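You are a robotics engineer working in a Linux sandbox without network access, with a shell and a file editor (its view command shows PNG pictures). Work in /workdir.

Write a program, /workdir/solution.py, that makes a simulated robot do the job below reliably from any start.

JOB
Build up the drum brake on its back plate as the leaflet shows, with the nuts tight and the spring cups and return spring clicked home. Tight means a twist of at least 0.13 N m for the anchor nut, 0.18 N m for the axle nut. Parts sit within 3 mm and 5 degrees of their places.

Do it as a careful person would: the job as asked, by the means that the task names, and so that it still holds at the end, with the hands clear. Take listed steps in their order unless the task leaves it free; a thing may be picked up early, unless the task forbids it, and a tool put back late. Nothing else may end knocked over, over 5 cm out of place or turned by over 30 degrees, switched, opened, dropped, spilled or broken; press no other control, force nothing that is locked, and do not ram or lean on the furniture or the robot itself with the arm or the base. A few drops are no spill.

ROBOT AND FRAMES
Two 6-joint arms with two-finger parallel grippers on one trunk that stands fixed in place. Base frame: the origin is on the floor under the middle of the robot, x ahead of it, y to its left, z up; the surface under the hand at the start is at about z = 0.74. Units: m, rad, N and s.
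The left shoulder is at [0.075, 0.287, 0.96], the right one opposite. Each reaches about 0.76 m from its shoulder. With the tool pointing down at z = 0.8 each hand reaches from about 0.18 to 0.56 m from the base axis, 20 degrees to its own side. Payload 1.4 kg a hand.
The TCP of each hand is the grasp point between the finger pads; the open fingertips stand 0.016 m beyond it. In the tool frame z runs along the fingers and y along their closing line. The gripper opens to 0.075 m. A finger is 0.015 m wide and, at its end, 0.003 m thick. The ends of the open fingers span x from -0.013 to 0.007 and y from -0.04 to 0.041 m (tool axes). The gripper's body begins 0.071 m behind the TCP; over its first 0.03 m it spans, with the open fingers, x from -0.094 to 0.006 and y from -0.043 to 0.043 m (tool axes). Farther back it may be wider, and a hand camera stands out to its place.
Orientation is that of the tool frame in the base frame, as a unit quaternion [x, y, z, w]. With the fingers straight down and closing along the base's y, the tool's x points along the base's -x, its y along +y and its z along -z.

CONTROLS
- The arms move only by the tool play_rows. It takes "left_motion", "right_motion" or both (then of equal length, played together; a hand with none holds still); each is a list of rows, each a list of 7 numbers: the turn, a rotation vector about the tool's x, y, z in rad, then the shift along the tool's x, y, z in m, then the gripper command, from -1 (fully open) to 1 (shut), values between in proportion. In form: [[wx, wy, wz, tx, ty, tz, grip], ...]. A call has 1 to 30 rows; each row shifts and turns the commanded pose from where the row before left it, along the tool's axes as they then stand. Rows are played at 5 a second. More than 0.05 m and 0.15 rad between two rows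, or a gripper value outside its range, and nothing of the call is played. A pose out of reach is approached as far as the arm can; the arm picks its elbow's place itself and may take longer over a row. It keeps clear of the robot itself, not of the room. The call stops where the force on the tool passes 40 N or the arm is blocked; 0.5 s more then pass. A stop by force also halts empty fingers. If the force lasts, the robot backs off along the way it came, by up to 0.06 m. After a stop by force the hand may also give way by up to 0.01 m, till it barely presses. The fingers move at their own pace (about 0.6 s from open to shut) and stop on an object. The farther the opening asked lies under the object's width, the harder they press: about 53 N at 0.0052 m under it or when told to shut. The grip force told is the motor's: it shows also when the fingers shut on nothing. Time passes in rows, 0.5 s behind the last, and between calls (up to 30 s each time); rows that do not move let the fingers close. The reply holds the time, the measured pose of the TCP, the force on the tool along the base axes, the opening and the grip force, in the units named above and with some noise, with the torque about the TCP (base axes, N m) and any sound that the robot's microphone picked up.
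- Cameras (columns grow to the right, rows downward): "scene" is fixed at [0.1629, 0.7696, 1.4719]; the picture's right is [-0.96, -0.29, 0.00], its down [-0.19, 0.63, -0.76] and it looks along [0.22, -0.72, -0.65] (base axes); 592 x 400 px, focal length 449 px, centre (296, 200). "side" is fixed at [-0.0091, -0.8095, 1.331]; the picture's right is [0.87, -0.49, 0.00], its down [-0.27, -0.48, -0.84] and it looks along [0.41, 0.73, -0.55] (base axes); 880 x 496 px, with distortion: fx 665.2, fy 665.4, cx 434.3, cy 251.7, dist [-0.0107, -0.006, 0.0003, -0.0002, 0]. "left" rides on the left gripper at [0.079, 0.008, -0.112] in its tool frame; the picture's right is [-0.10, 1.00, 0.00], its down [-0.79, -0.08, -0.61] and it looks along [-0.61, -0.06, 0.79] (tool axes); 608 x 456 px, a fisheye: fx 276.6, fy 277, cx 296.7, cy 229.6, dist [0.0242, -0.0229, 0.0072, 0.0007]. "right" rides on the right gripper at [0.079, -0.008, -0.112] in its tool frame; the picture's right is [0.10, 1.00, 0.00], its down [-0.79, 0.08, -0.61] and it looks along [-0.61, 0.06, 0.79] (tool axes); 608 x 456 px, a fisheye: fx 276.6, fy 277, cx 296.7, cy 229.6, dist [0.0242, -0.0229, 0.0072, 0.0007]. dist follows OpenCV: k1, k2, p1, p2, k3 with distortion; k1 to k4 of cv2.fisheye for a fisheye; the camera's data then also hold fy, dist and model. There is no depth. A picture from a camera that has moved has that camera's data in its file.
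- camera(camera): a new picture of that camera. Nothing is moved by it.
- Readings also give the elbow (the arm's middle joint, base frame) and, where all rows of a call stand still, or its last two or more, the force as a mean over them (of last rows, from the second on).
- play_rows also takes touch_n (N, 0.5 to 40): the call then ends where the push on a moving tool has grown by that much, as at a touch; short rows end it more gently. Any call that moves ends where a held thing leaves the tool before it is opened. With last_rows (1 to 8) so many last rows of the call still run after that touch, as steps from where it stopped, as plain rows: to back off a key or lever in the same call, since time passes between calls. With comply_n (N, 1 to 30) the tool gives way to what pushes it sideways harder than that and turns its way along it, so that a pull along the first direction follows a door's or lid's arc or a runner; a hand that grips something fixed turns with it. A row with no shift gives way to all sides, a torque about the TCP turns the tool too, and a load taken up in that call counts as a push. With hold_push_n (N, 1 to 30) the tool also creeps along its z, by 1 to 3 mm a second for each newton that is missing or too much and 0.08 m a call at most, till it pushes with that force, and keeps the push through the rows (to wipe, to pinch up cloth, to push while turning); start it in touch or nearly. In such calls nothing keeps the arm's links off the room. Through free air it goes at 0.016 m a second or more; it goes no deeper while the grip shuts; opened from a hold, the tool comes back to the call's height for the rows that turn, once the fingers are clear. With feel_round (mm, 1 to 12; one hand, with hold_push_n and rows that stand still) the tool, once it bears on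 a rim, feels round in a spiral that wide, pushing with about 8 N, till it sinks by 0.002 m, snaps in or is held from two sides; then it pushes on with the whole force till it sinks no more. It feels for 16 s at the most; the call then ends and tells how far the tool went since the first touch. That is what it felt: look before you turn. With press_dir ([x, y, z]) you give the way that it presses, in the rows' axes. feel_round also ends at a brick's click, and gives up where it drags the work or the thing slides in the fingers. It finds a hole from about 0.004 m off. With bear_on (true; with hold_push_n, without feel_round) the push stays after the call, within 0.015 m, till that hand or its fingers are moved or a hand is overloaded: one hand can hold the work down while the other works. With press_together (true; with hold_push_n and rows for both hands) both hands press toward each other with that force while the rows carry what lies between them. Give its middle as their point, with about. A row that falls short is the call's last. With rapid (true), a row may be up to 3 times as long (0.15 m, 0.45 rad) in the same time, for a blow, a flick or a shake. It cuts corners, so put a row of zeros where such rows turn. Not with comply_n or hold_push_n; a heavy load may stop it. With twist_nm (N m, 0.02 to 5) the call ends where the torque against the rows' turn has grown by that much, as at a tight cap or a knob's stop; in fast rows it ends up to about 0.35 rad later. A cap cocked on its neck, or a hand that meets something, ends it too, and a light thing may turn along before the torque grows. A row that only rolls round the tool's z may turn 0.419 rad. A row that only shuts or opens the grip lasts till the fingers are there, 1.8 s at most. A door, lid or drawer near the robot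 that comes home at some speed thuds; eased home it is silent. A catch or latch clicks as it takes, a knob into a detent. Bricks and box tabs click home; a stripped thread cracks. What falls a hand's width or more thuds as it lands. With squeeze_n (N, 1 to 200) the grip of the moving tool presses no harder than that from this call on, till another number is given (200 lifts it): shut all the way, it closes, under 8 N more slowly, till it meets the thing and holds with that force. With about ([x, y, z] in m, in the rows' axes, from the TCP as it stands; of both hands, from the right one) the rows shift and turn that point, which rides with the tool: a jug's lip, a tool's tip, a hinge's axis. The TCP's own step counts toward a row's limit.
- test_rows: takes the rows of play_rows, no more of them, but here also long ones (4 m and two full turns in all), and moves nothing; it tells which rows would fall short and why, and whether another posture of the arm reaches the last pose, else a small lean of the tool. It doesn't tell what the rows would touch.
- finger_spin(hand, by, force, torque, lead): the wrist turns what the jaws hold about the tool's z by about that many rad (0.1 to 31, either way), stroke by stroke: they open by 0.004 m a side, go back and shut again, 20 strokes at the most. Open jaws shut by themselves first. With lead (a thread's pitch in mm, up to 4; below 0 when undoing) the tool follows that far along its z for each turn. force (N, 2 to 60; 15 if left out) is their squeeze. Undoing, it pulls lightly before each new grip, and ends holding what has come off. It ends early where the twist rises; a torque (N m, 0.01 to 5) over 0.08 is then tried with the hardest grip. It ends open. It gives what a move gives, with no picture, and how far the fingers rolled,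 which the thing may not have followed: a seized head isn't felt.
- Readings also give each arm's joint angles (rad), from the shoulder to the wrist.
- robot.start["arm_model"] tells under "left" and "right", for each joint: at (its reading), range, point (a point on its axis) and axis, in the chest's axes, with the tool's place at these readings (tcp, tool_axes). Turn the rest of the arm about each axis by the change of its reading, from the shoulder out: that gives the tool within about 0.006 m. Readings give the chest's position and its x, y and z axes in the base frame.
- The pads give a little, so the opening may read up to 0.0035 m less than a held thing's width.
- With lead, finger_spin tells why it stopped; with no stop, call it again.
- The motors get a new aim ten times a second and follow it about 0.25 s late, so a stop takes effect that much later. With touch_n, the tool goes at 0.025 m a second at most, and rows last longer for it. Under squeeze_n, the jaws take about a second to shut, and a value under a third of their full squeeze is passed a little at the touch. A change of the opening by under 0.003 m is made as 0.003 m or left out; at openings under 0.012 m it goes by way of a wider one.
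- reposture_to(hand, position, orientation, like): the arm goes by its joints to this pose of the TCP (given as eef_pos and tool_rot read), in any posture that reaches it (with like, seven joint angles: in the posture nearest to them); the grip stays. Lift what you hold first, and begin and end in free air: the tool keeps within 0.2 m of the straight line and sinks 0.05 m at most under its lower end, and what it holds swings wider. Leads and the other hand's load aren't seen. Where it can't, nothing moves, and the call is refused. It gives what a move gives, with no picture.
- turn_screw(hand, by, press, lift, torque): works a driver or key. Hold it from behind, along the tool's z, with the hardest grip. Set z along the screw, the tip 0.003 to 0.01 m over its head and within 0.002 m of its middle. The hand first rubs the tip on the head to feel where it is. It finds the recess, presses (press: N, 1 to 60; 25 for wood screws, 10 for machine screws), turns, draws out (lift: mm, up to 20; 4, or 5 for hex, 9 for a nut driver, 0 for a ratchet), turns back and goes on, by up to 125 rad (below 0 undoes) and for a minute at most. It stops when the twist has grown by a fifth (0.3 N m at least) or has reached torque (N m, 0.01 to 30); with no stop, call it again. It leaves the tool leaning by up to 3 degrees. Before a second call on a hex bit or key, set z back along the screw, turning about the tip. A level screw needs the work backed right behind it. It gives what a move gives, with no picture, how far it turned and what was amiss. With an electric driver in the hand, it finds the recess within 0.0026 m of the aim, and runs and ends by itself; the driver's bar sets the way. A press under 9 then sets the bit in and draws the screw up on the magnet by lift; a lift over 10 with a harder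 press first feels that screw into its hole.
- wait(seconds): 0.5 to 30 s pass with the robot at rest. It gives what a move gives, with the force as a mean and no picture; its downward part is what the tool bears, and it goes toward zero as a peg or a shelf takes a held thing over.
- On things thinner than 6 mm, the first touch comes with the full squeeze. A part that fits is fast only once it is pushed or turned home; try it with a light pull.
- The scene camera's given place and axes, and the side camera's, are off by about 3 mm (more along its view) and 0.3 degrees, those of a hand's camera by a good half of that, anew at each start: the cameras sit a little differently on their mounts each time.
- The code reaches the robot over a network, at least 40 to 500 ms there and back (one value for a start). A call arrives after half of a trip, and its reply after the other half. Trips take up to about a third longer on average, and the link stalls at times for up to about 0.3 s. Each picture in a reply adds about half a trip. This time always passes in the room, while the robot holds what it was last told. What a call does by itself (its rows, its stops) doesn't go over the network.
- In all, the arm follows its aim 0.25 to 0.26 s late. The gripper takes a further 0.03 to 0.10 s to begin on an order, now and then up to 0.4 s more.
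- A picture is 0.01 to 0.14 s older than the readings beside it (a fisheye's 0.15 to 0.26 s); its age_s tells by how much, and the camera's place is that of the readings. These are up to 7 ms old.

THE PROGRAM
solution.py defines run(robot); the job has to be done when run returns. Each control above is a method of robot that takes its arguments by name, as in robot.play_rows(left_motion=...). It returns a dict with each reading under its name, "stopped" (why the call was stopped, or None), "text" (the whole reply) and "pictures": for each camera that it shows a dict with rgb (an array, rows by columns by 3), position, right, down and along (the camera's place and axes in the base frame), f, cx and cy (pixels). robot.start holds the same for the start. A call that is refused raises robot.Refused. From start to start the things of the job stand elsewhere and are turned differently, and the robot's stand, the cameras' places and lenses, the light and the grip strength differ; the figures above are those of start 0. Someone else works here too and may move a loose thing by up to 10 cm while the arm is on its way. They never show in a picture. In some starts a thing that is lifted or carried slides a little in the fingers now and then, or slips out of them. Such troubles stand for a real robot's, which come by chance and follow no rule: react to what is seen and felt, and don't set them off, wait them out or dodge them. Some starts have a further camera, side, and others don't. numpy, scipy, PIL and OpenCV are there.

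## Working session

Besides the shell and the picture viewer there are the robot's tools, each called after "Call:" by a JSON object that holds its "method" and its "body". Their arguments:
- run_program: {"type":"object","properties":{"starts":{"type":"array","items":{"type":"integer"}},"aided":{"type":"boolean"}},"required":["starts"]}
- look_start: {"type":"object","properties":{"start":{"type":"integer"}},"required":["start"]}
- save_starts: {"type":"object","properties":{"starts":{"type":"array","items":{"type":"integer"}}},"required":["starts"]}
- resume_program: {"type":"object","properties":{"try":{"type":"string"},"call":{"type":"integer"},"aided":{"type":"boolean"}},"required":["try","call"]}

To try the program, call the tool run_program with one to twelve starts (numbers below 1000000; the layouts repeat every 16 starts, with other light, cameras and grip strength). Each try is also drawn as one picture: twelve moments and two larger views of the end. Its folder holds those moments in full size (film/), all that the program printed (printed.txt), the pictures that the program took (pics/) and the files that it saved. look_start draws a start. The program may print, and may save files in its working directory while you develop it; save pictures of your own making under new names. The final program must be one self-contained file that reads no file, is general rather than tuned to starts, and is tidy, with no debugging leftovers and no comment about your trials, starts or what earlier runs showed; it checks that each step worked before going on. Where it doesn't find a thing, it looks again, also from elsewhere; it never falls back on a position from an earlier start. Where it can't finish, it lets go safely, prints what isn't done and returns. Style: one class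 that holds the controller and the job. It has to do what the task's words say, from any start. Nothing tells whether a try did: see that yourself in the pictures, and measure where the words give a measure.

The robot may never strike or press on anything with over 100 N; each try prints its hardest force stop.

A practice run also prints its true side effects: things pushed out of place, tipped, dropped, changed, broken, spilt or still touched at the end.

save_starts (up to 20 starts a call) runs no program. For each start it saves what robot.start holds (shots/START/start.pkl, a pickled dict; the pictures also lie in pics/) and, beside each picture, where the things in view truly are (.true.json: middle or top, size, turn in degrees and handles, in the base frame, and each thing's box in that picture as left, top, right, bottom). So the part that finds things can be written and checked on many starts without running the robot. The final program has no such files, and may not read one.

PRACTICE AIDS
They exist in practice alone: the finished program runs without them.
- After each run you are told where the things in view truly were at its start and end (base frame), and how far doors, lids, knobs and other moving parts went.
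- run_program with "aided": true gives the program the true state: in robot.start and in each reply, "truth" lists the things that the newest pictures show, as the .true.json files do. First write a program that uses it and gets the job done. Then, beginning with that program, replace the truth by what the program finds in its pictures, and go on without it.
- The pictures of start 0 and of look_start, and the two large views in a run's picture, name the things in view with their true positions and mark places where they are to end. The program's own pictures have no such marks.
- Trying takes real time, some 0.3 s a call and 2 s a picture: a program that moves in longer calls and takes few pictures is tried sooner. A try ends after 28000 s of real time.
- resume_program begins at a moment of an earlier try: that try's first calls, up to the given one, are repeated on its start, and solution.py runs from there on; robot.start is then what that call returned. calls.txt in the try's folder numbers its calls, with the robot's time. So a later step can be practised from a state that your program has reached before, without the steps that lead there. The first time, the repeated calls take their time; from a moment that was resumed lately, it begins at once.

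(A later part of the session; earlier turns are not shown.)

```bash
cd /workdir && cat src/80_handle.py src/85_fasten.py src/90_job.py exp/seq1.py tools/harness.py tools/build.py tools/lg.sh
```

```text
    # ------------------------------------------------------------------ taking and leaving parts

    def line(self, hand, pose, step=4 * MM):
        """Rows of true joint angles along a straight way from where the tool is to a pose."""
        start = self.tool_pose(hand)
        turn = self.twist(self.inverse(start) @ pose)[3:]
        count = int(max(np.linalg.norm((pose - start)[:3, 3]) / step, np.linalg.norm(turn) / 0.06)) + 1
        shares = np.linspace(0, 1, count + 1)[1:, None]
        return self.solve(hand, self.frames(start[:3, 3] + shares * (pose - start)[:3, 3],
                                            start[:3, :3] @ Rotation.from_rotvec(shares * turn).as_matrix()))

    def rise(self, hand, height):
        """Lifts the hand straight up, at first slowly."""
        rows = self.spaced(hand, self.raised(hand, self.tool_pose(hand), height), 0.08)
        self.glide((hand, np.vstack([rows[:4], rows[4::3], rows[-1:]])))

    def shut(self, hand, width, squeeze=200):
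        """Closes the fingers gently on something of that width; tells whether they hold it."""
        if hand.opening > width + 8 * MM:
            self.set_opening(hand, width + 4 * MM)
        self.set_opening(hand, 0, squeeze_n=squeeze)
        self.note("shut", hand.name, width / MM, hand.width / MM, self.reply[hand.name + "_finger_force"])  #dev
        return -4 * MM < hand.width - width < 2 * MM

    def resight(self, hand, part):
        """Corrects a loose part's pose by a picture from just above; tells whether it still lies there."""
        view, fit = self.look(hand), self.body(part.kind, part.pose.copy())
        self.snap(fit, view, 0.009)
        yaw = 0.05 if KINDS[part.kind].order or abs(part.pose[2, 2]) < 0.9 else 0
        self.refine(fit, [view], 2 * MM, 1.3 * MM, 0.005, yaw, (2, 1.2, 0.8), self.obstacles(part))
        self.note("resight", part.kind, fit.score, (fit.pose - part.pose)[:3, 3] / MM)  #dev
        there = fit.score > 0.13 and np.linalg.norm(self.middle(fit) - self.middle(part)) < 9 * MM
        part.pose = fit.pose if there else part.pose
        return there

    def take(self, part, pick):
        """Looks at a part once more, grips it and lifts it; tells whether the hand has it."""
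        hand, part.seen = pick.hand, False
        self.park(self.other(hand))
        self.tag = "take " + part.kind  #dev
        hand.opening = pick.opening
        self.travel(hand, self.frame(UP * 0.026) @ pick.pose)
        if not self.resight(hand, part):
            return False
        pose = part.pose @ self.inverse(pick.grip)
        self.settle(hand, pose, 2 * MM, self.led(hand, self.line(hand, pose)))
        if self.shut(hand, pick.width):
            self.loose = [other for other in self.loose if other is not part]
            hand.held, hand.hold, hand.grip = part, hand.width, pick.grip.copy()
            hand.grip[[0, 2], 3] = (self.inverse(self.tool_pose(hand)) @ part.pose)[[0, 2], 3]
            hand.grasp = hand.grip
        else:
            self.set_opening(hand, pick.opening)
        self.rise(hand, 0.04)
        return self.holding(hand)

    def holding(self, hand):
        """Whether the hand still has its part; one that is gone is listed where it may have fallen."""
        if hand.held and hand.width < hand.hold - 3.5 * MM:
            self.note("LOST", hand.held.kind, hand.width / MM)  #dev
            self.list_loose(self.grounded(self.body(hand.held.kind, self.tool_pose(hand) @ hand.grip)))
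            hand.held = None
        return hand.held is not None

    def list_loose(self, part):
        part.seen, part.odds = False, {part.kind: 1.0}
        self.loose.append(part)

    def sight_held(self, hand, view):
        """Fits the held part's place in the fingers to a view."""
        tool = view.pose @ self.inverse(hand.mount)
        body, pivot = self.body(hand.held.kind, tool @ hand.grasp), tool @ self.frame(PAD)
        spread = np.array([2 * MM, 0.5 * MM, 2 * MM, 0.7 * DEG, 1.5 * DEG, 0.7 * DEG])
        found = self.fit([body], [view], pivot, spread, (4, 3, 2, 1.2, 0.8), self.obstacles()[:1])
        self.note("held", hand.held.kind, found.score, found.amount, np.r_[found.state[:3] / MM, found.state[3:] / DEG])  #dev
        if found.score > 0.15:
            hand.grip = self.inverse(tool) @ found.move @ body.pose
        return found.score

    def locate(self, hand):
        """Takes a picture and makes the arm's model agree with the plate in it."""
        view = self.look(hand)
        held = [self.body(hand.held.kind, self.tool_pose(hand) @ hand.grip)] if hand.held else []
        sighting = self.sight_plate(view, 6, held)
        if sighting:
            view.pose = self.plate.pose @ sighting.camera
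            hand.local = hand.local + self.solve(hand, view.pose @ self.inverse(hand.mount)) - self.true_joints(hand)
        return view

    def let_go(self, hand):
        """Opens the fingers as wide as there is room for, and draws the hand up."""
        joints, others = self.true_joints(hand)[None], self.obstacles()
        rooms = {}
        for spare in np.array([16, 12, 8, 5]) * MM:
            room, fingers = self.gaps(hand, joints + self.solve(hand, self.frame(UP * 2 * MM) @ self.tool_pose(hand)) - joints[0],
                                      hand.width + spare, others, limit=0.003, alone=True)
            rooms[spare] = room[0, fingers].min() + 0.1 * spare
        self.set_opening(hand, hand.width + max(rooms, key=rooms.get))
        hand.held = None
        self.rise(hand, 0.035)

    def set_down(self, hand, pose):
        """Stands the held part on what is under a pose and lists it as loose again."""
        kind = hand.held.kind
        place = Record(kind=kind, pose=pose, foot=self.shapes[kind].centre)
        self.tag = "set down " + kind  #dev
        self.travel(hand, self.over(hand, place, UP * 0.015))
        if self.holding(hand):
            self.sight_held(hand, self.look(hand))
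            self.settle(hand, self.over(hand, place, UP * 5 * MM))
            self.work(hand, [self.pushing(hand, place, UP * z * MM, push=-UP * (z < 0)) for z in (4, 3, 2, 1, 0, -1, -1.5, -1.5, -1.5)])
            self.relax(hand)
        if self.holding(hand):
            self.let_go(hand)
            part = self.body(kind, pose)
            self.list_loose(self.settled(part, self.resting(kind, pose[:3, :3])[0]))

    # ------------------------------------------------------------------ fitting parts by feel

    def over(self, hand, place, shift, turn=(0, 0, 0)):
        """The tool's pose with the held part shifted from its place, and turned about its foot."""
        foot = self.carry(place.pose, place.foot)
        return self.frame(foot + shift, turn) @ self.frame(-foot) @ place.pose @ self.inverse(hand.grip)

    def offset(self, hand, place):
        """How far the held part's foot is from its place."""
        return self.carry(self.tool_pose(hand) @ hand.grip, place.foot) - self.carry(place.pose, place.foot)

    def pushing(self, hand, place, shift, turn=(0, 0, 0), push=(0, 0, 0)):
        """The command at which the part, shifted and turned from its place, pushes with a force at its foot."""
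        joints = self.aim_for(hand, self.solve(hand, self.over(hand, place, shift, turn)))
        return joints + self.strain_for(hand, joints, self.carry(hand.grip, place.foot), np.asarray(push, float))

    def work(self, hand, rows, dither=1.15, **options):
        """Plays commands in touch with the work, with a dither that keeps the joints from sticking."""
        return self.play((hand, self.shaken(np.array(rows), dither, dither)), **options)

    def relax(self, hand):
        """Takes the push off the hand, where it is."""
        self.play((hand, np.linspace(hand.command, hand.joints, 4)[1:]))

    def line_up(self, hand, place):
        """Brings the held part just over its place, by sight; tells whether the hand still has it."""
        self.travel(hand, self.over(hand, place, UP * (place.levels[0] + 0.012)))
        for last in (False, True):
            if self.holding(hand):
                self.sight_held(hand, self.locate(hand))
                self.note("offset", (self.offset(hand, place) - UP * place.levels[0]) / MM)  #dev
                if not last:
                    self.settle(hand, self.over(hand, place, UP * (place.levels[0] + 6 * MM)))
        return self.holding(hand)

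    def sweeps(self, hand, place, level):
        """The ways in which the leaning part can be swept onto its place, the best first."""
        ahead = self.over(hand, place, UP * level)[:3, 0] * [-1, -1, 0] * np.sign(place.lean)
        ahead /= np.linalg.norm(ahead)
        ways = place.ways or [ahead, -ahead, np.cross(UP, ahead), np.cross(ahead, UP)]
        poses = [self.over(hand, place, UP * level - way * 4 * MM, np.cross(way, UP) * place.lean) for way in ways]
        strains = self.strain(hand, np.array(poses), hand.width, self.obstacles()) + 0.15 * np.arange(len(ways))
        return [ways[index] for index in np.argsort(strains)[:max(1, np.isfinite(strains).sum())]]

    def thread(self, hand, place, mouth, way):
        """Leans the part, sweeps it along a way over a pin's top or a hole's mouth until it catches, and rights it."""
        turn, start = np.cross(way, UP) * place.lean, mouth - way * 4 * MM
        self.settle(hand, self.over(hand, place, start + UP * 5 * MM, turn), 3 * MM)
        self.work(hand, [self.pushing(hand, place, start + UP * z * MM, turn) for z in (4, 3, 2, 1, 0, -1, -2, -2)]
                  + [self.pushing(hand, place, start - UP * 2 * MM, turn, -UP * 3)] * 4, 1.3)
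        self.note("touched", (self.offset(hand, place) - mouth) / MM, way)  #dev
        shares = np.minimum(np.linspace(0, 1.3, 14), 1)
        self.work(hand, [self.pushing(hand, place, start + (mouth - start) * share - UP * 3 * MM, turn, way * 3 * share - UP * 4)
                         for share in shares]
                  + [self.pushing(hand, place, mouth - UP * (3 + 3 * share) * MM, turn * (1 - share), way * (3 - 3 * share ** 3) - UP * 4)
                     for share in shares], 1.1)
        self.note("swept", (self.offset(hand, place) - mouth) / MM)  #dev

    def lower(self, hand, place, height):
        """Lets the part down along its pin to a height over its place."""
        here = self.offset(hand, place)
        heights = np.r_[np.arange(here[2], height, -2.5 * MM)[1:], np.full(5, height)]
        self.work(hand, [self.pushing(hand, place, np.r_[here[:2], z], push=-UP * 2) for z in heights], 1.3)
        self.note("lowered", self.offset(hand, place) / MM, height / MM)  #dev

    def wiggle(self, hand, place, push):
        """Pushes the part to all four sides; gives the middle of where it went and how far apart that was."""
        here, ends = self.offset(hand, place), []
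        ahead = self.tool_pose(hand)[:3, 1] * [1, 1, 0]
        for way in (np.cross(ahead, UP), np.cross(UP, ahead), ahead, -ahead):
            self.work(hand, [self.pushing(hand, place, here, push=way * 2.5 * share - UP * push) for share in (0.3, 0.7, 1, 1, 1, 1)], 1.0)
            ends.append(self.offset(hand, place))
        centre, apart = np.mean(ends, axis=0), max(np.linalg.norm((ends[0] - ends[1])[:2]), np.linalg.norm((ends[2] - ends[3])[:2]))
        self.work(hand, [self.pushing(hand, place, centre, push=-UP * push)] * 4)
        self.note("wiggled", centre / MM, apart / MM, *(np.array(ends) - centre) / MM)  #dev
        return centre, apart

    def stir(self, hand, place, height, push=4):
        """Presses the part down while it is moved round and twisted a little, so that it drops into its seat."""
        here = np.r_[self.offset(hand, place)[:2], height]
        steps = np.arange(56)
        size = np.minimum(np.minimum(steps + 1, steps[::-1]) / 8, 1)
        self.work(hand, [self.pushing(hand, place, here, UP * 3.5 * DEG * share * np.sin(step * 0.27),
                                      np.array([np.cos(step * 0.65), np.sin(step * 0.65), 0]) * 2.5 * share - UP * push)
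                         for step, share in zip(steps, size)], 1.0)
        self.note("stirred", self.offset(hand, place) / MM)  #dev

    def draw_up(self, hand, place, height):
        """Draws the part back up along its pin."""
        here = self.offset(hand, place)
        self.work(hand, [self.pushing(hand, place, np.r_[here[:2], z]) for z in np.r_[np.arange(here[2], height, 2.5 * MM), height]], 1.3)

    def engage(self, hand, place, level, floor):
        """Gets the part onto a pin or step that it meets at a level, and down to a floor; tells whether it is on."""
        ways = self.sweeps(hand, place, level)
        for attempt, slip in enumerate(np.array([0, 0, 4, -4, 0, 0] if level == place.levels[0] else [0] * 4) * MM):
            ahead = self.tool_pose(hand)[:3, 0] * [1, 1, 0]
            self.thread(hand, place, UP * level + slip * ahead / np.linalg.norm(ahead), ways[attempt % len(ways)])
            probe = max(floor, level - 12 * MM)
            self.lower(hand, place, probe)
            if not self.holding(hand):
                return False
            if self.offset(hand, place)[2] < max(probe + 3.5 * MM, (probe + level) / 2):
                centre, apart = self.wiggle(hand, place, 1)
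                if apart < 8 * MM + place.play and np.linalg.norm(centre[:2]) < 9 * MM:
                    if floor < probe:
                        self.lower(hand, place, floor)
                    return True
            self.draw_up(hand, place, level + 8 * MM)
            if not self.holding(hand):
                return False
            self.sight_held(hand, self.locate(hand))
        return False

    def put_on(self, hand, place):
        """Puts the held part onto its place, short of letting go; tells whether it is on."""
        self.tag = "mount " + place.kind  #dev
        self.sight_held(hand, self.look(hand))
        _, seat, drop = self.best_mount(hand, hand.grip, hand.width, place, self.obstacles())
        if seat is None:
            return False
        if seat[2, 2] < 0:
            flip = self.likenesses(place.kind)[len(self.likenesses(place.kind)) // 2]
            seat, hand.grip, hand.grasp = seat @ flip, hand.grip @ flip, hand.grasp @ flip
        place.pose = seat
        floors = [level + 6 * MM for level in place.levels[1:]] + [drop]
        return self.line_up(hand, place) and all(self.engage(hand, place, *stage) for stage in zip(place.levels, floors))

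    # ------------------------------------------------------------------ nuts and clips

    def spanner(self, point, headings, tilt):
        """The tool poses that pinch at a point."""
        turns = self.tool_turn(np.asarray(headings), tilt)
        return self.frames(point - turns @ PAD, turns)

    def swings(self, hand, place, tilts):
        """The ranges of heading, whole flats wide, through which a hand can turn a nut; the best first."""
        width, bodies, options = PINCHES[place.kind][0][2] * MM, self.obstacles(), []
        point = self.carry(place.pose, self.shapes[place.kind].high * UP)
        headings = np.arctan2(*(point - hand.shoulder)[1::-1]) + np.arange(-120, 121, 5) * DEG
        for tilt in tilts:
            strains = np.max([self.strain(hand, self.spanner(point + UP * rise, headings, tilt), width + 14 * MM, bodies)
                              for rise in (3 * MM, place.levels[0])], axis=0)
            for flats in (1, 2, 3):
                worst = np.lib.stride_tricks.sliding_window_view(strains, 12 * flats + 1).max(1)
                options.append(Record(hand=hand, tilt=tilt, end=headings[worst.argmin()], span=flats * 60 * DEG, cost=worst.min() + 1.2 / flats))
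        return sorted((option for option in options if np.isfinite(option.cost)), key=lambda option: option.cost)

    # ------------------------------------------------------------------ the job

    def place(self, kind, spot, levels, drop, lean=10, play=0, on=None, yaw=0, foot=(0, 0, 0), ways=()):
        """Where a part belongs, on the plate or on another part; lengths in mm, angles in degrees.

        It meets its pins at the levels over that place, and may be let go from the drop. Its foot is swept on with
        the lean, along any way or one of those given, and then has that much more play than a close fit."""
        base = next((part for part in self.mounted if part.kind == on), self.plate)
        return Record(kind=kind, pose=base.pose @ self.frame(np.multiply(spot, MM), (0, 0, yaw * DEG)), levels=np.multiply(levels, MM),
                      drop=drop * MM, lean=lean * DEG, play=play * MM, foot=np.multiply(foot, MM), ways=list(ways))

    def places(self):
        """The places of the parts, in the leaflet's order."""
        shoes = dict(zip(SIDES, ("left shoe", "right shoe")))
        anchor, steady, roller = ({side: np.multiply(pin, (1, side)) for side in SIDES} for pin in (ANCHOR_PIN, STEADY_PIN, ROLLER_PIN))
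        yield from (self.place("anchor bush", (*anchor[side], 0), [36], 10) for side in SIDES)
        yield self.place("cam bush", (*CAM_HOLE, -17), [17], 10, -8)
        yield from (self.place(shoes[side], (0, 0, 0), [25], 0, 9, 2, foot=(*steady[side], 15), ways=[-side * Y]) for side in SIDES)
        yield self.place("camshaft", (*CAM_HOLE, -20.4), [24.4], 16, -9, 2, yaw=90)
        yield from (self.place("roller", (*roller[side], 19), [12.5], 8, 10, 4, shoes[side]) for side in SIDES)
        yield self.place("link", (ANCHOR_PIN[0], 0, 19), [17], 10, 10, 1, ways=[X, -X])
        yield from (self.place("anchor nut", (*anchor[side], 24), [12], 4) for side in SIDES)
        yield from (self.place("steady spring", (*steady[side], 19), [21], 10, 6, 5) for side in SIDES)
        yield from (self.place("cup", (*steady[side], 30), [10], 0) for side in SIDES)
        yield self.place("return spring", (SPRING_POST[0], 0, 20.05 - RING_RISE), [9.5], 0, 8, 4, ways=[X, -X])
        yield self.place("hub", (0, 0, 26), [70, 48], 4, 6, 5)
        yield self.place("washer", (0, 0, 78), [18], 8, 10, 1)
        yield self.place("axle nut", (0, 0, 82.2), [13.8], 4)

    def check(self, hand, place):
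        """Looks at a part that has been put on; gives it as it is seen to sit."""
        self.tag = "check " + place.kind  #dev
        view, part = self.locate(hand), self.body(place.kind, place.pose.copy())
        yaw = 0.05 if KINDS[place.kind].order else 0
        self.refine(part, [view], 1 * MM, 2 * MM, 0.02 if "shoe" in place.kind else 0.005, yaw, (3, 2, 1.2, 0.8), self.obstacles())
        gap = self.twist(self.inverse(place.pose) @ part.pose)
        self.note("check", part.kind, part.score, part.amount, gap[:3] / MM, gap[3:] / DEG)  #dev
        return part

    def bring(self, place):
        """Gets the part for a place into a hand, in a grip from which it can be mounted; gives that hand."""
        for _ in range(8):
            part = self.fetch(place.kind, place)
            if part is None:
                return None
            pick, stage = self.plan(part, place, 1)
            pick, stage = (pick, stage) if pick else self.plan(part, place, 2)
            self.note("plan", part.kind, pick and (pick.hand.name, round(pick.strain, 2), round(np.arcsin(pick.pose[2, 0]) / DEG)), stage is not None)  #dev
            if pick is None:
                return None
            if self.take(part, pick):
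                if stage is None:
                    return pick.hand
                self.set_down(pick.hand, stage)
        return None
def get(s,p):
    for k in range(2):
        h=s.bring(p)
        if h: return h
def simple(s,p):
    h=s.bring(p)
    if not h: s.note('NO PART',p.kind); return
    ok=s.put_on(h,p); s.note('PUT',p.kind,ok)
    if not ok: s.look(h); s.checkpoint(place=p); raise SystemError('not on')
    if 'shoe' in p.kind:
        s.look(h); s.tr(s.middle(s.body(p.kind,p.pose))); s.stir(h,p,0.); s.look(h); s.tr(s.middle(s.body(p.kind,p.pose)))
    if p.kind in('cup','return spring'):
        s.checkpoint(place=p); here=s.offset(h,p)
        for f in (4,7,10,13,16,19,22):
            ok=s.work(h,[s.pushing(h,p,here,push=-UP*(f-3+3*w)) for w in (.3,.6,1,1,1,1)],.8); s.note('press',f,ok,s.offset(h,p)/MM,np.array(s.reply[h.name+'_contact_force']),'click' in s.reply['text'])
            if 'click' in s.reply['text'] or not ok: break
    s.relax(h); s.let_go(h); part=s.check(h,p); s.tr(s.middle(s.body(p.kind,p.pose))); s.mounted.append(part if 'shoe' in p.kind else s.body(p.kind,p.pose)); s.checkpoint()
def nut(s,p,most=22):
    h=s.bring(p)
    if not h: s.note('NO PART',p.kind); return
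    s.tag='nut'; s.sight_held(h,s.look(h)); _,seat,drop=s.best_mount(h,h.grip,h.width,p,s.obstacles())
    if seat[2,2]<0:
        flip=s.likenesses(p.kind)[24]; seat,h.grip,h.grasp=seat@flip,h.grip@flip,h.grasp@flip
    p.pose=seat; T=s.over(h,p,np.zeros(3)); tilt=np.arctan2(-T[2,0],-T[2,2])
    sw=s.swings(h,p,[tilt]); s.note('swings',tilt/DEG,[(round(o.end/DEG),round(o.span/DEG),round(o.cost,2)) for o in sw])
    sw=(sw or s.swings(h,p,TILTS))[0]; p.pose=p.pose@s.frame(turn=UP*(sw.end+sw.span-s.heading(T)))
    s.line_up(h,p); L=p.levels[0]; c=p.pose[:3,3]; mid=s.middle(s.body(p.kind,p.pose)); s.checkpoint(place=p,swing=sw)
    s.thread(h,p,UP*L,s.sweeps(h,p,L)[0]); s.lower(h,p,L-7*MM); s.sight_held(h,s.locate(h)); s.note('seen',s.offset(h,p)/MM); s.tr(mid)
    centre,apart=s.wiggle(h,p,2); s.checkpoint(place=p,swing=sw,centre=centre)
    width=h.width; pad=s.carry(s.tool_pose(h),PAD); pad[:2]+=(centre-s.offset(h,p))[:2]; n=int(sw.span/DEG/7)
    for k in range(most):
        heads=sw.end+sw.span*np.linspace(1,0,n+1); J=s.aim_for(h,s.solve(h,s.spanner(pad,heads,sw.tilt))); z0=s.carry(s.tool_pose(h),PAD)[2]
        rows=[j+s.strain_for(h,j,PAD,-UP*2.) for j in J]; ok=s.work(h,rows+rows[-1:]*2,1.0); T=s.tool_pose(h)
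        s.note('stroke',k,ok,'lag %.1f'%((s.heading(T)-sw.end)/DEG),'w %.1f'%(h.width/MM),(s.carry(T,PAD)-c)/MM,'dz %.1f'%((s.carry(T,PAD)[2]-z0)/MM),np.array(s.reply[h.name+'_wrist_torque']),np.array(s.reply[h.name+'_contact_force']))
        tight=(s.heading(T)-sw.end)>8*DEG or not ok
        s.relax(h); s.set_opening(h,width+16*MM); h.held=None
        v=s.locate(h); s.tr(mid); b=s.body(p.kind,s.frame(c+UP*(centre[2]-(0))  ,s.spin(2,sw.end+np.pi/2))); b.pose[2,3]=getattr(s,'zn',b.pose[2,3]) if k else b.pose[2,3]
        s.refine(b,[v],.7*MM,2*MM,0,.1,(3,2,1.2,.8),s.obstacles()); s.zn=b.pose[2,3]; s.note('  nut seen',b.score,(b.pose[:3,3]-c)/MM)
        if tight: s.checkpoint(place=p,swing=sw,centre=centre); break
        pad=np.r_[c[:2],s.zn+s.shapes[p.kind].high[2]-3.5*MM]
        back=s.spanner(pad,heads[::-1],sw.tilt); s.settle(h,back[-1],3*MM,s.led(h,s.solve(h,back))); s.shut(h,width)
    s.set_opening(h,width+16*MM); s.rise(h,.035); s.look(h); s.tr(mid); s.mounted.append(s.body(p.kind,s.frame(np.r_[c[:2],s.zn],s.spin(2,sw.end+np.pi/2)))); s.checkpoint()
def experiment(s):
    s.tag='survey'; V=s.get_bearings(); s.find_boards(V,s.edge_maps(V)); s.take_stock(V); V=None; s.checkpoint()
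    L=LAYOUT(s); s.note('layout',L)
    for i,p in enumerate(s.places()):
        if s.reply['time_s']>1500: break
        if L==6 and i not in(8,9,18) or L==11 and i not in (11,13,16,17,18): continue
        s.note('=====',i,p.kind)
        (nut if 'nut' in p.kind else simple)(s,p)


# ---------------------------------------------------------------- development harness
import pickle, time, os, sys, traceback
cv2.setNumThreads(1)
def fmt(a):
    if isinstance(a,(float,np.floating)): return '%.3g'%a if abs(a)<100 else '%.0f'%a
    if isinstance(a,np.ndarray): return '['+' '.join('%.4g'%round(x,4) if np.abs(a).max()<1 and a.size!=6 else '%.2f'%x for x in a.ravel())+']'
    return str(a)
class Proxy:
    def __init__(s,r,job,first=0): s.r=r; s.n=first; s.job=job; s.start=r.start; s.Refused=r.Refused; s.truth=r.start.get('truth'); s.txt=open('replies.txt','w')
    def __getattr__(s,k):
        def f(**kw):
            out=getattr(s.r,k)(**kw); s.n+=1; s.truth=out.get('truth') or s.truth
            if k!='camera':
                s.txt.write('#%d %s %s\n%s\n'%(s.n,k,{a:(len(b) if isinstance(b,list) and len(b)!=3 else b) for a,b in kw.items()},'\n'.join(l for l in out['text'].split('\n') if not l.startswith(('left_','right_','chest','truth'))))); s.txt.flush()
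            return out
        return f
class Dev(BrakeBuilder):
    def __init__(s,robot):
        s.logf=open('log.txt','w'); s.t0=time.time(); s.kept=[]; BrakeBuilder.__init__(s,Proxy(robot,s))
    def note(s,*a): s.logf.write('%d %.0f %.0f '%(s.robot.n,s.reply['time_s'],time.time()-s.t0)+' '.join(map(fmt,a))+'\n'); s.logf.flush()
    def keep(s,v):
        v.n=s.robot.n; h=v.hand
        s.kept.append(dict(n=v.n,hand=h.name,joints=v.joints,lag=v.lag,width=v.width,pose=v.pose.copy(),tag=getattr(s,'tag',None),held=h.held and h.held.kind,grip=h.grip,grasp=h.grasp,local=h.local,truth=s.robot.truth,mounted=[(b.kind,b.pose.copy()) for b in s.mounted],loose=[(b.kind,b.pose.copy(),b.seen) for b in s.loose]))
    def dump(s):
        pickle.dump(dict(kept=s.kept,boards=[(b.kind,b.pose) for b in s.boards],plate=s.plate.pose,hands={h.name:(h.model,h.mount) for h in s.hands},sightings=[{**vars(x),'hand':x.hand.name} for x in s.sightings]),open('state.pkl','wb'))
    def checkpoint(s,**extra):
        for p in s.loose+s.mounted+[h.held for h in s.hands if h.held]: p.__dict__.pop('views',None)
        class P(pickle.Pickler):
            def persistent_id(_,o): return next((k for k,v in s.shapes.items() if v is o),None) if isinstance(o,Record) else None
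        P(open('ck%d.pkl'%s.robot.n,'wb')).dump(({k:v for k,v in vars(s).items() if k not in('robot','shapes','logf','t0','kept','reply','odd')},extra)); s.note('CHECKPOINT',s.robot.n,getattr(s,'tag',''))
    def restore(s,run,n):
        class U(pickle.Unpickler):
            def persistent_load(_,k): return s.shapes[k]
        d,extra=U(open('/workdir/runs/%s/ck%d.pkl'%(run,n),'rb')).load(); vars(s).update(d); s.robot.n=n; s.take_reply(s.robot.start); return extra
    def tr(s,point,r=.03):
        T=[t for t in (s.things() or []) if np.linalg.norm(np.array(t['centre'])-point)<r] if s.robot.truth else []
        for t in T: s.note('  TRUE',t['name'],(np.array(t['centre'])-point)/MM,t.get('tilt'),t.get('turn'))
    def things(s):
        t=s.robot.truth; return t['things'] if isinstance(t,dict) else t
def run(robot):
    job=Dev(robot)
    try: experiment(job)
    except Exception: job.note(traceback.format_exc()); print(traceback.format_exc()[-150:])
    job.note('end',job.reply['time_s'],time.process_time()); job.dump()
def LAYOUT(s):
    import re
    m=re.search(r'start(\d+)',os.getcwd())
    if m: return int(m.group(1))%16
    d=[np.linalg.norm([np.subtract(pickle.load(open('/workdir/shots/%d/start.pkl'%i,'rb'))[k],s.robot.start[k]) for k in('left_eef_pos','right_eef_pos')]) for i in range(16)]
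    return int(np.argmin(d))
import sys,re; sys.path.insert(0,'/workdir/tools')
from dev import source
s=source()
if len(sys.argv)>1: s+=open('/workdir/tools/harness.py').read()+open(sys.argv[1]).read()
else: s=''.join(l for l in s.splitlines(True) if not l.rstrip().endswith('#dev'))
compile(s,'solution.py','exec'); open('/workdir/solution.py','w').write(s); print(len(s.splitlines()),'lines')
#!/bin/bash
# usage: lg.sh run [from-regex]
sed -n "/${2:-=====}/,\$p" /workdir/runs/$1/log.txt | grep -v -E " (settle|sight|route|large|CHECKPOINT|stock|board|calibrated) " | cut -d' ' -f1,4- | cut -c1-${W:-170}
```

```bash
cd /workdir && cat src/60_find.py
```

```text
    # ------------------------------------------------------------------ finding the parts

    def body(self, kind, pose):
        return Record(kind=kind, shape=self.shapes[kind], pose=pose, score=0.0, seen=False, odds={})

    def middle(self, body):
        return self.carry(body.pose, body.shape.centre)

    def lowest(self, body):
        return (self.carry(body.pose, body.shape.balls[:, :3])[:, 2] - body.shape.balls[:, 3]).min()

    def laid(self, kind, turn, spot, floor):
        """A part with that turn and its middle over a spot, standing on a level floor."""
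        body = self.body(kind, self.frame(turn=turn))
        body.pose[:3, 3] = np.r_[spot[:2] - self.middle(body)[:2], floor - self.lowest(body)]
        return body

    def rest_turns(self, kind, step, tilts=None):
        """The turns in which a part may lie, a step of yaw (degrees) apart."""
        traits, turns = KINDS[kind], []
        for tilt in [tilt for tilt in tilts or traits.rests if tilt <= 90 or not traits.reversible]:
            span = (180 if traits.reversible and tilt == 90 else 360) if tilt % 180 else 360 / (traits.order or 360)
            turns += [self.spin(2, yaw * DEG) @ self.spin(1, tilt * DEG) for yaw in np.arange(0, span - 0.1, step)]
        return turns

    def clearest(self, views, body, count):
        """The views that show most of a body, and largest."""
        points, others = self.carry(body.pose, body.shape.balls[::len(body.shape.balls) // 16, :3]), self.obstacles(body)
        ranked = []
        for view in views:
            sight = view.pose[:3, 3] - self.middle(body)
            if np.linalg.norm(sight) < 0.55:
                seen = self.sample(view.free, self.project(view, points), cv2.INTER_NEAREST) > 0
                seen[seen] = ~self.hidden(others, points[seen] + UP * 2 * MM, view.pose[:3, 3]) if seen.any() else []
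                if seen.mean() > 0.4:
                    ranked.append((seen.mean() ** 2 * sight[2] / np.linalg.norm(sight) ** 3, view))
        return [view for _, view in sorted(ranked, key=lambda entry: -entry[0])[:count]]

    def refine(self, body, views, shift, rise, tilt, yaw, reaches, others=()):
        """Fits a body's pose to views, within the given spreads."""
        found = self.fit([body], views, self.frame(self.middle(body)), np.array([shift, shift, rise, tilt, tilt, yaw]), reaches, others)
        body.pose, body.score, body.amount = found.move @ body.pose, found.score, found.amount
        return body

    def edge_maps(self, views):
        """The edges of the views laid on level planes, 10 mm apart, as maps of edge direction."""
        x0, x1, y0, y1 = WORK_AREA
        size = round((x1 - x0) / MAP_CELL), round((y1 - y0) / MAP_CELL)
        maps, cover = np.zeros((7, *size, 2), np.float32), np.full(size, 0.2, np.float32)
        coarse = np.stack(np.meshgrid(np.linspace(x0, x1, 70), np.linspace(y0, y1, 130), [self.table_height()], indexing="ij"), -1)[:, :, 0]
        for view in views:
            eye, field = view.pose[:3, 3], self.edge_fields(view).direction
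            view.fields = None
            rows, columns = np.nonzero(np.hypot(field[..., 0], field[..., 1]) > 0.3)
            strength = field[rows, columns, 0] + 1j * field[rows, columns, 1]
            pixels, normal = np.c_[columns, rows].astype(float), np.angle(strength) / 2
            rays, next_rays = (self.sight_lines(view, at) for at in (pixels, pixels + np.c_[np.sin(normal), -np.cos(normal)]))
            steep = rays[:, 2] < -0.5
            slopes, next_slopes = (ray[steep, :2] / -ray[steep, 2:] for ray in (rays, next_rays))
            step = (next_slopes - slopes) @ [1, 1j]
            votes = np.abs(strength[steep]) * step ** 2 / np.abs(step) * rays[steep, 2] ** 4
            for level, layer in enumerate(maps):
                drop = eye[2] - self.table_height() - level * 10 * MM
                cells = np.round((eye[:2] + slopes * drop - [x0, y0]) / MAP_CELL).astype(int)
                inside = np.all((cells >= 0) & (cells < size), axis=1)
                np.add.at(layer, tuple(cells[inside].T), np.c_[votes.real, votes.imag][inside] * drop / MAP_CELL)
            cosine = (eye - coarse)[..., 2] / np.linalg.norm(eye - coarse, axis=-1)
            seen = self.sample(view.free, self.project(view, coarse), cv2.INTER_NEAREST) * (cosine > 0.5) * cosine ** 4
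            cover += cv2.resize(seen, size[::-1])
        return [np.clip(cv2.GaussianBlur(layer, (0, 0), 1.3) / cover[..., None], -0.5, 0.5) for layer in maps]

    def sweep(self, maps, bodies, count, allowed=None):
        """Slides each of the bodies over the edge maps; gives those that match best, moved to their places."""
        x0, _, y0, _ = WORK_AREA
        best, which = np.full(maps[0].shape[:2], -1.0, np.float32), np.zeros(maps[0].shape[:2], int)
        for number, body in enumerate(bodies):
            middle = self.middle(body)
            points, directions, _ = self.contour(body, middle + UP * 50)
            shown = ~self.hidden([body], points, middle + UP * 50) & (np.abs(directions[:, 2]) < 0.5)
            votes = (directions[:, :2] @ [1, 1j]) ** 2 / shown.sum()
            cells = np.round((points - middle)[:, :2] / MAP_CELL).astype(int)
            levels = np.clip(np.round((points[:, 2] - self.table_height()) / (10 * MM)), 0, 6).astype(int)
            half, total = np.abs(cells).max(0), 0
            for level in np.flatnonzero(np.bincount(levels[shown]) > 0.15 * shown.sum()):
                kernel, chosen = np.zeros((*(2 * half + 1), 2), np.float32), shown & (levels == level)
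                np.add.at(kernel, tuple((cells[chosen] + half).T), np.c_[votes.real, votes.imag][chosen])
                total = total + cv2.matchTemplate(np.pad(maps[level], [half[[0, 0]], half[[1, 1]], (0, 0)]), kernel, cv2.TM_CCORR)
            which[total > best] = number
            best = np.maximum(best, total)
        peaks = np.argwhere(best >= cv2.dilate(best, np.ones((9, 9))))
        peaks = [peak for peak in peaks[np.argsort(-best[tuple(peaks.T)])] if allowed is None or allowed(peak * MAP_CELL + [x0, y0])]
        found = []
        for peak in peaks[:count]:
            body = bodies[which[tuple(peak)]]
            found.append(self.body(body.kind, self.frame((*(peak * MAP_CELL + [x0, y0] - self.middle(body)[:2]), 0)) @ body.pose))
        return found

    def find_boards(self, views, maps):
        """Places the two boards, and has the arms' models agree with them."""
        self.boards = []
        for side, kind in zip(SIDES, ("left board", "right board")):
            trials = [self.laid(kind, (0, 0, yaw * DEG), np.zeros(2), self.table_height()) for yaw in np.arange(-12, 12.1, 1.5)]
            trials = self.sweep(maps, trials, 3, lambda spot: 0.2 < side * (spot[1] - self.plate.pose[1, 3]) < 0.4)
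            for trial in trials:
                self.refine(trial, self.clearest(views, trial, 5), 5 * MM, 0.01 * MM, 0, 0.02, (4, 3, 2, 1.2))
            self.boards.append(max(trials, key=lambda trial: trial.score))
            self.note("board", self.boards[-1].score, self.twist(self.inverse(self.plate.pose) @ self.boards[-1].pose) * 1000)  #dev
            self.forget_fields(views)
        for _ in range(2):
            sightings = [self.sight_plate(view, 4, boards=self.boards) for view in views]
            self.sightings = [sighting for sighting in sightings if sighting]
            self.forget_fields(views)
            self.calibrate_arms(self.sightings, False)
            for view in views:
                self.repose(view)
            for board in self.boards:
                self.refine(board, self.clearest(views, board, 7), 5 * MM, 0.01 * MM, 0, 0.02, (2, 1.2))
                self.forget_fields(views)
                self.note("board", board.score, self.twist(self.inverse(self.plate.pose) @ board.pose) * 1000)  #dev
        self.anchor(views)

    def anchor(self, views):
        """Corrects the views' poses by the plate and the boards in them."""
        for view in views:
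            sighting = self.sight_plate(view, boards=self.boards)
            view.pose, view.fields = self.plate.pose @ sighting.camera if sighting else view.pose, None

    @staticmethod
    def forget_fields(views):
        for view in views:
            view.fields = None

    def find_large(self, kind, views, maps):
        """Fits of a large part at the likeliest places for it, best first."""
        floor = self.table_height() + BOARD_HEIGHT * (1.2 if kind == "link" else 0.7)
        trials = [self.laid(kind, turn, np.zeros(2), floor) for turn in self.rest_turns(kind, 5)]
        fits = []
        for body in self.sweep(maps, trials, 5, lambda spot: np.linalg.norm(spot - self.plate.pose[:2, 3]) > 0.1):
            chosen = self.clearest(views, body, 4)
            if chosen:
                for reaches in ((7, 5, 3), (3, 2, 1.2, 0.8)):
                    self.refine(body, chosen, 8 * MM, 10 * MM, 0.08, 0.08, reaches, self.obstacles())
                fits.append(body)
                self.note("large", kind, self.middle(body), body.score)  #dev
            self.forget_fields(views)
        return sorted(fits, key=lambda body: -body.score)

    def find_return_spring(self, views):
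        """Fits of the return spring, in each way that it may lie, to the red streaks in the views; best first."""
        streaks, fits = [], []
        for view in views:
            red, green, blue = np.moveaxis(cv2.GaussianBlur(view.rgb, (0, 0), 0.8) + 4.0, -1, 0)
            mask = ((red > 1.6 * np.maximum(green, blue)) & (red > 50) & (view.free > 0)).astype(np.uint8)
            count, labels, stats, _ = cv2.connectedComponentsWithStats(cv2.morphologyEx(mask, cv2.MORPH_OPEN, np.ones((4, 4))))
            for label in 1 + np.flatnonzero(stats[1:, cv2.CC_STAT_AREA] > 150):
                rays, eye = self.sight_lines(view, np.argwhere(labels == label)[:, ::-1]), view.pose[:3, 3]
                points = eye + rays * (self.table_height() + 0.015 - eye[2]) / np.minimum(rays[:, 2:], -0.1)
                axes = np.linalg.eigh(np.cov(points[:, :2].T))[1].T[::-1]
                low, high = np.percentile(points[:, :2] @ axes.T, (1, 99), axis=0)
                if 0.05 < (high - low)[0] < 0.17 and (high - low)[1] < 0.03 and rays[:, 2].mean() < -0.6:
                    spot = np.r_[(low + high) / 2 @ axes, points[0, 2]]
                    whole = np.exp(-((high - low)[0] / 0.015 - 5.6) ** 2) + 0.3
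                    streaks.append((-rays[:, 2].mean() * whole / np.linalg.norm(spot - eye), view, spot, np.arctan2(*axes[0, ::-1])))
        for _, view, spot, bearing in sorted(streaks, key=lambda streak: -streak[0])[:2]:
            for roll in np.arange(0, 360, 45) * DEG:
                body = self.body("return spring", self.frame(spot, self.spin(2, bearing + np.pi / 2) @ self.spin(1, roll)))
                self.snap(body, view, 0.012)
                self.refine(body, [view], 4 * MM, 8 * MM, 0.1, 0.1, (3, 2, 1.2), self.obstacles())
                chosen = [view] + self.clearest([other for other in views if other is not view], body, 3)
                fits.append(self.triangulate(body, chosen, self.obstacles(), 0.15))
                self.note("large", "spring", self.middle(body), roll / DEG, np.arccos(body.pose[2, 2]) / DEG, body.score)  #dev
            self.forget_fields(views)
        return sorted(fits, key=lambda body: -body.score)

    def snap(self, body, view, span):
        """Shifts a body within a span, rather on its level than up, to where it matches a view best; gives how well."""
        edges, middle = self.visible_edges(view, [body]), self.middle(body)
        if edges.weights.sum() < 8:
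            return 0.0
        match, shift = self.best_shifts(view, edges, span * view.lens.fx / np.linalg.norm(middle - view.pose[:3, 3]))[0]
        ways = np.diag([1, 1, 0.4])
        slopes = (self.project(view, middle + ways * MM) - self.project(view, middle)).T / MM
        body.pose[:3, 3] += ways @ np.linalg.pinv(slopes) @ shift
        return match / (edges.weights.sum() + 10)

    def colour_near(self, view, spot):
        rings = np.vstack([self.arc(radius) for radius in (2.5, 5, 7.5)]) * MM
        red, green, blue = self.sample(view.rgb, self.project(view, spot + np.c_[rings, np.zeros(len(rings))])).T + 4.0
        shares = {"red": np.mean(red > 1.65 * np.maximum(green, blue)), "blue": np.mean(blue > 1.45 * red),
                  "brass": np.mean((blue < 0.42 * red) & (green > 0.6 * red)), "grey": 0.2}
        return max(shares, key=shares.get)

    def blobs(self, views, known):
        """Places where something small, and not yet known, stands out from its ground; the plainest first."""
        x0, x1, y0, y1 = WORK_AREA
        grid = np.stack(np.meshgrid(np.arange(x0, x1, MAP_CELL), np.arange(y0, y1, MAP_CELL), [0.0], indexing="ij"), -1)[:, :, 0]
        grid[..., 2] = self.floor_under(grid, [self.plate, *self.boards, *self.mounted]) + 7 * MM
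        total, cover = np.zeros(grid.shape[:2]), np.zeros(grid.shape[:2])
        for view in views:
            eye = view.pose[:3, 3]
            cosine = (eye - grid)[..., 2] / np.linalg.norm(eye - grid, axis=-1)
            seen = cosine > 0.62
            pixels = self.project(view, grid[seen])
            size = int(0.024 * view.lens.fx / (eye[2] - self.table_height())) * 2 + 1
            red, green, blue = np.moveaxis(np.log(cv2.GaussianBlur(view.rgb, (0, 0), 0.8) + 10.0), -1, 0)
            tint, light = (np.clip(image, 0, 255).astype(np.uint8) for image in ((blue - red) * 80 + 160, green * 70 - 150))
            odd = np.maximum(np.abs(tint - cv2.medianBlur(tint, size).astype(np.float32)) - 5,
                             0.6 * (light - cv2.medianBlur(light, size).astype(np.float32)) - 10)
            weight = np.zeros(seen.shape)
            weight[seen] = self.sample(view.free & (1 - self.silhouettes(view, known)), pixels, cv2.INTER_NEAREST)
            weight *= cosine ** 5 / (eye[2] - self.table_height()) ** 2
            total[seen] += weight[seen] * self.sample(np.clip(odd / 20, 0, 1), pixels)
            cover += weight
        odd = cv2.GaussianBlur(total / (cover + 0.5), (0, 0), 2.2)
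        odd -= cv2.GaussianBlur(odd, (0, 0), 5) * 0.7
        self.odd = odd  #dev
        peaks = (odd >= cv2.dilate(odd, np.ones((7, 7)))) & (odd > BLOB_FLOOR)
        order = np.argsort(-odd[peaks])
        return list(zip(odd[peaks][order], grid[peaks][order]))

    def floor_under(self, points, bodies, stands=False):
        """The height of the table, or of the bodies' broad level faces or even their low stands, under each point."""
        floor = np.full(points.shape[:-1], self.table_height())
        for body in bodies:
            for prism in body.shape.prisms:
                if prism.radius > 0.06 and prism.high - prism.low < 0.013 or stands and prism.high < 0.01:
                    over = self.outline_distance(prism, self.carry(self.inverse(body.pose), points * [1, 1, 0] + UP * body.pose[2, 3])) < 0
                    floor[over] = np.maximum(floor[over], body.pose[2, 3] + prism.high)
        return floor

    def silhouettes(self, view, bodies):
        """A mask of the bodies in a view, with a thin margin, but without the broad faces that things may lie on."""
        mask = np.zeros_like(view.free)
        for body in bodies:
            loose = any(body is other for other in self.loose)
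            patches = [] if body.shape.prisms else [ball[:3] + ball[3] * np.vstack([np.eye(3), -np.eye(3)]) for ball in body.shape.balls]
            for prism in body.shape.prisms:
                if loose or prism.radius < 0.06:
                    low, high = (np.c_[prism.loops[0], np.full(len(prism.loops[0]), level)] for level in (prism.low, prism.high))
                    patches += [high, *np.stack([low, high, np.roll(high, 1, 0), np.roll(low, 1, 0)], 1)]
            if patches:
                pixels = self.project(view, self.carry(body.pose, np.vstack(patches))).round().astype(np.int32)
                for patch in np.split(pixels, np.cumsum([len(patch) for patch in patches])[:-1]):
                    cv2.fillPoly(mask, [patch if body.shape.prisms else cv2.convexHull(patch)], 1)
        return cv2.dilate(mask, np.ones((5, 5)))

    def guesses(self, view, spot, kinds, tilts=None):
        """For the likeliest kinds and ways of lying, the best match near a spot in one view."""
        trials, best = [], {}
        for kind in kinds:
            span = max(0.008, 0.4 * (self.shapes[kind].high - self.shapes[kind].low).max())
            for turn in self.rest_turns(kind, 30 if tilts else 15 if KINDS[kind].order else 22.5, tilts):
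                body = self.grounded(self.laid(kind, turn, spot, 0))
                body.pose[:3, 3] += self.along_sight(view, spot, self.middle(body)[2]) - self.middle(body)
                trials.append((self.snap(body, view, span), (kind, round(turn[2, 2], 1)), body))
        for _, manner, body in sorted(trials, key=lambda trial: -trial[0]):
            best.setdefault(manner, body)
        for body in best.values():
            body.pose[:3, 3] += self.along_sight(view, self.middle(body), self.middle(self.grounded(body))[2]) - self.middle(body)
        return list(best.values())[:6]

    @staticmethod
    def along_sight(view, point, height):
        sight = point - view.pose[:3, 3]
        return point + sight * (height - point[2]) / sight[2]

    def triangulate(self, body, views, others, tilt=0.03):
        """Slides a body along the first view's line of sight to where the other views bear it out."""
        middle = self.middle(body)
        places = np.array([self.along_sight(views[0], middle, middle[2] + rise) for rise in np.arange(-0.016, 0.0161, 0.001)])
        support = np.zeros(len(places))
        for view in views[1:]:
            edges = self.visible_edges(view, [body], others)
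            if len(edges.points):
                support += self.edge_support(view, edges, self.project(view, places) - self.project(view, middle), 1.0) @ edges.weights
        if support.max() > 0:
            body.pose = self.frame(places[np.argmax(support)] - middle) @ body.pose
        return self.refine(body, views, 3 * MM, 4 * MM, tilt, 0.1, (2, 1.2, 0.8), others)

    def find_small(self, views, spot, kinds):
        """Rival fits of small parts near a spot, best first."""
        chosen, known = self.clearest(views, self.laid("cup", np.eye(3), spot, spot[2] - 7 * MM), 4), self.obstacles()
        if not chosen:
            return []
        colour = self.colour_near(chosen[0], spot)
        rivals = [self.refine(body, chosen[:1], 3 * MM, 3 * MM, 0.03, 0.2, (2, 1.2, 0.8), known)
                  for body in self.guesses(chosen[0], spot, [kind for kind in kinds if KINDS[kind].colour == colour])]
        rivals = [self.triangulate(body, chosen, known) for body in rivals if body.score > 0.12]
        return sorted(rivals, key=lambda body: -body.score)
```

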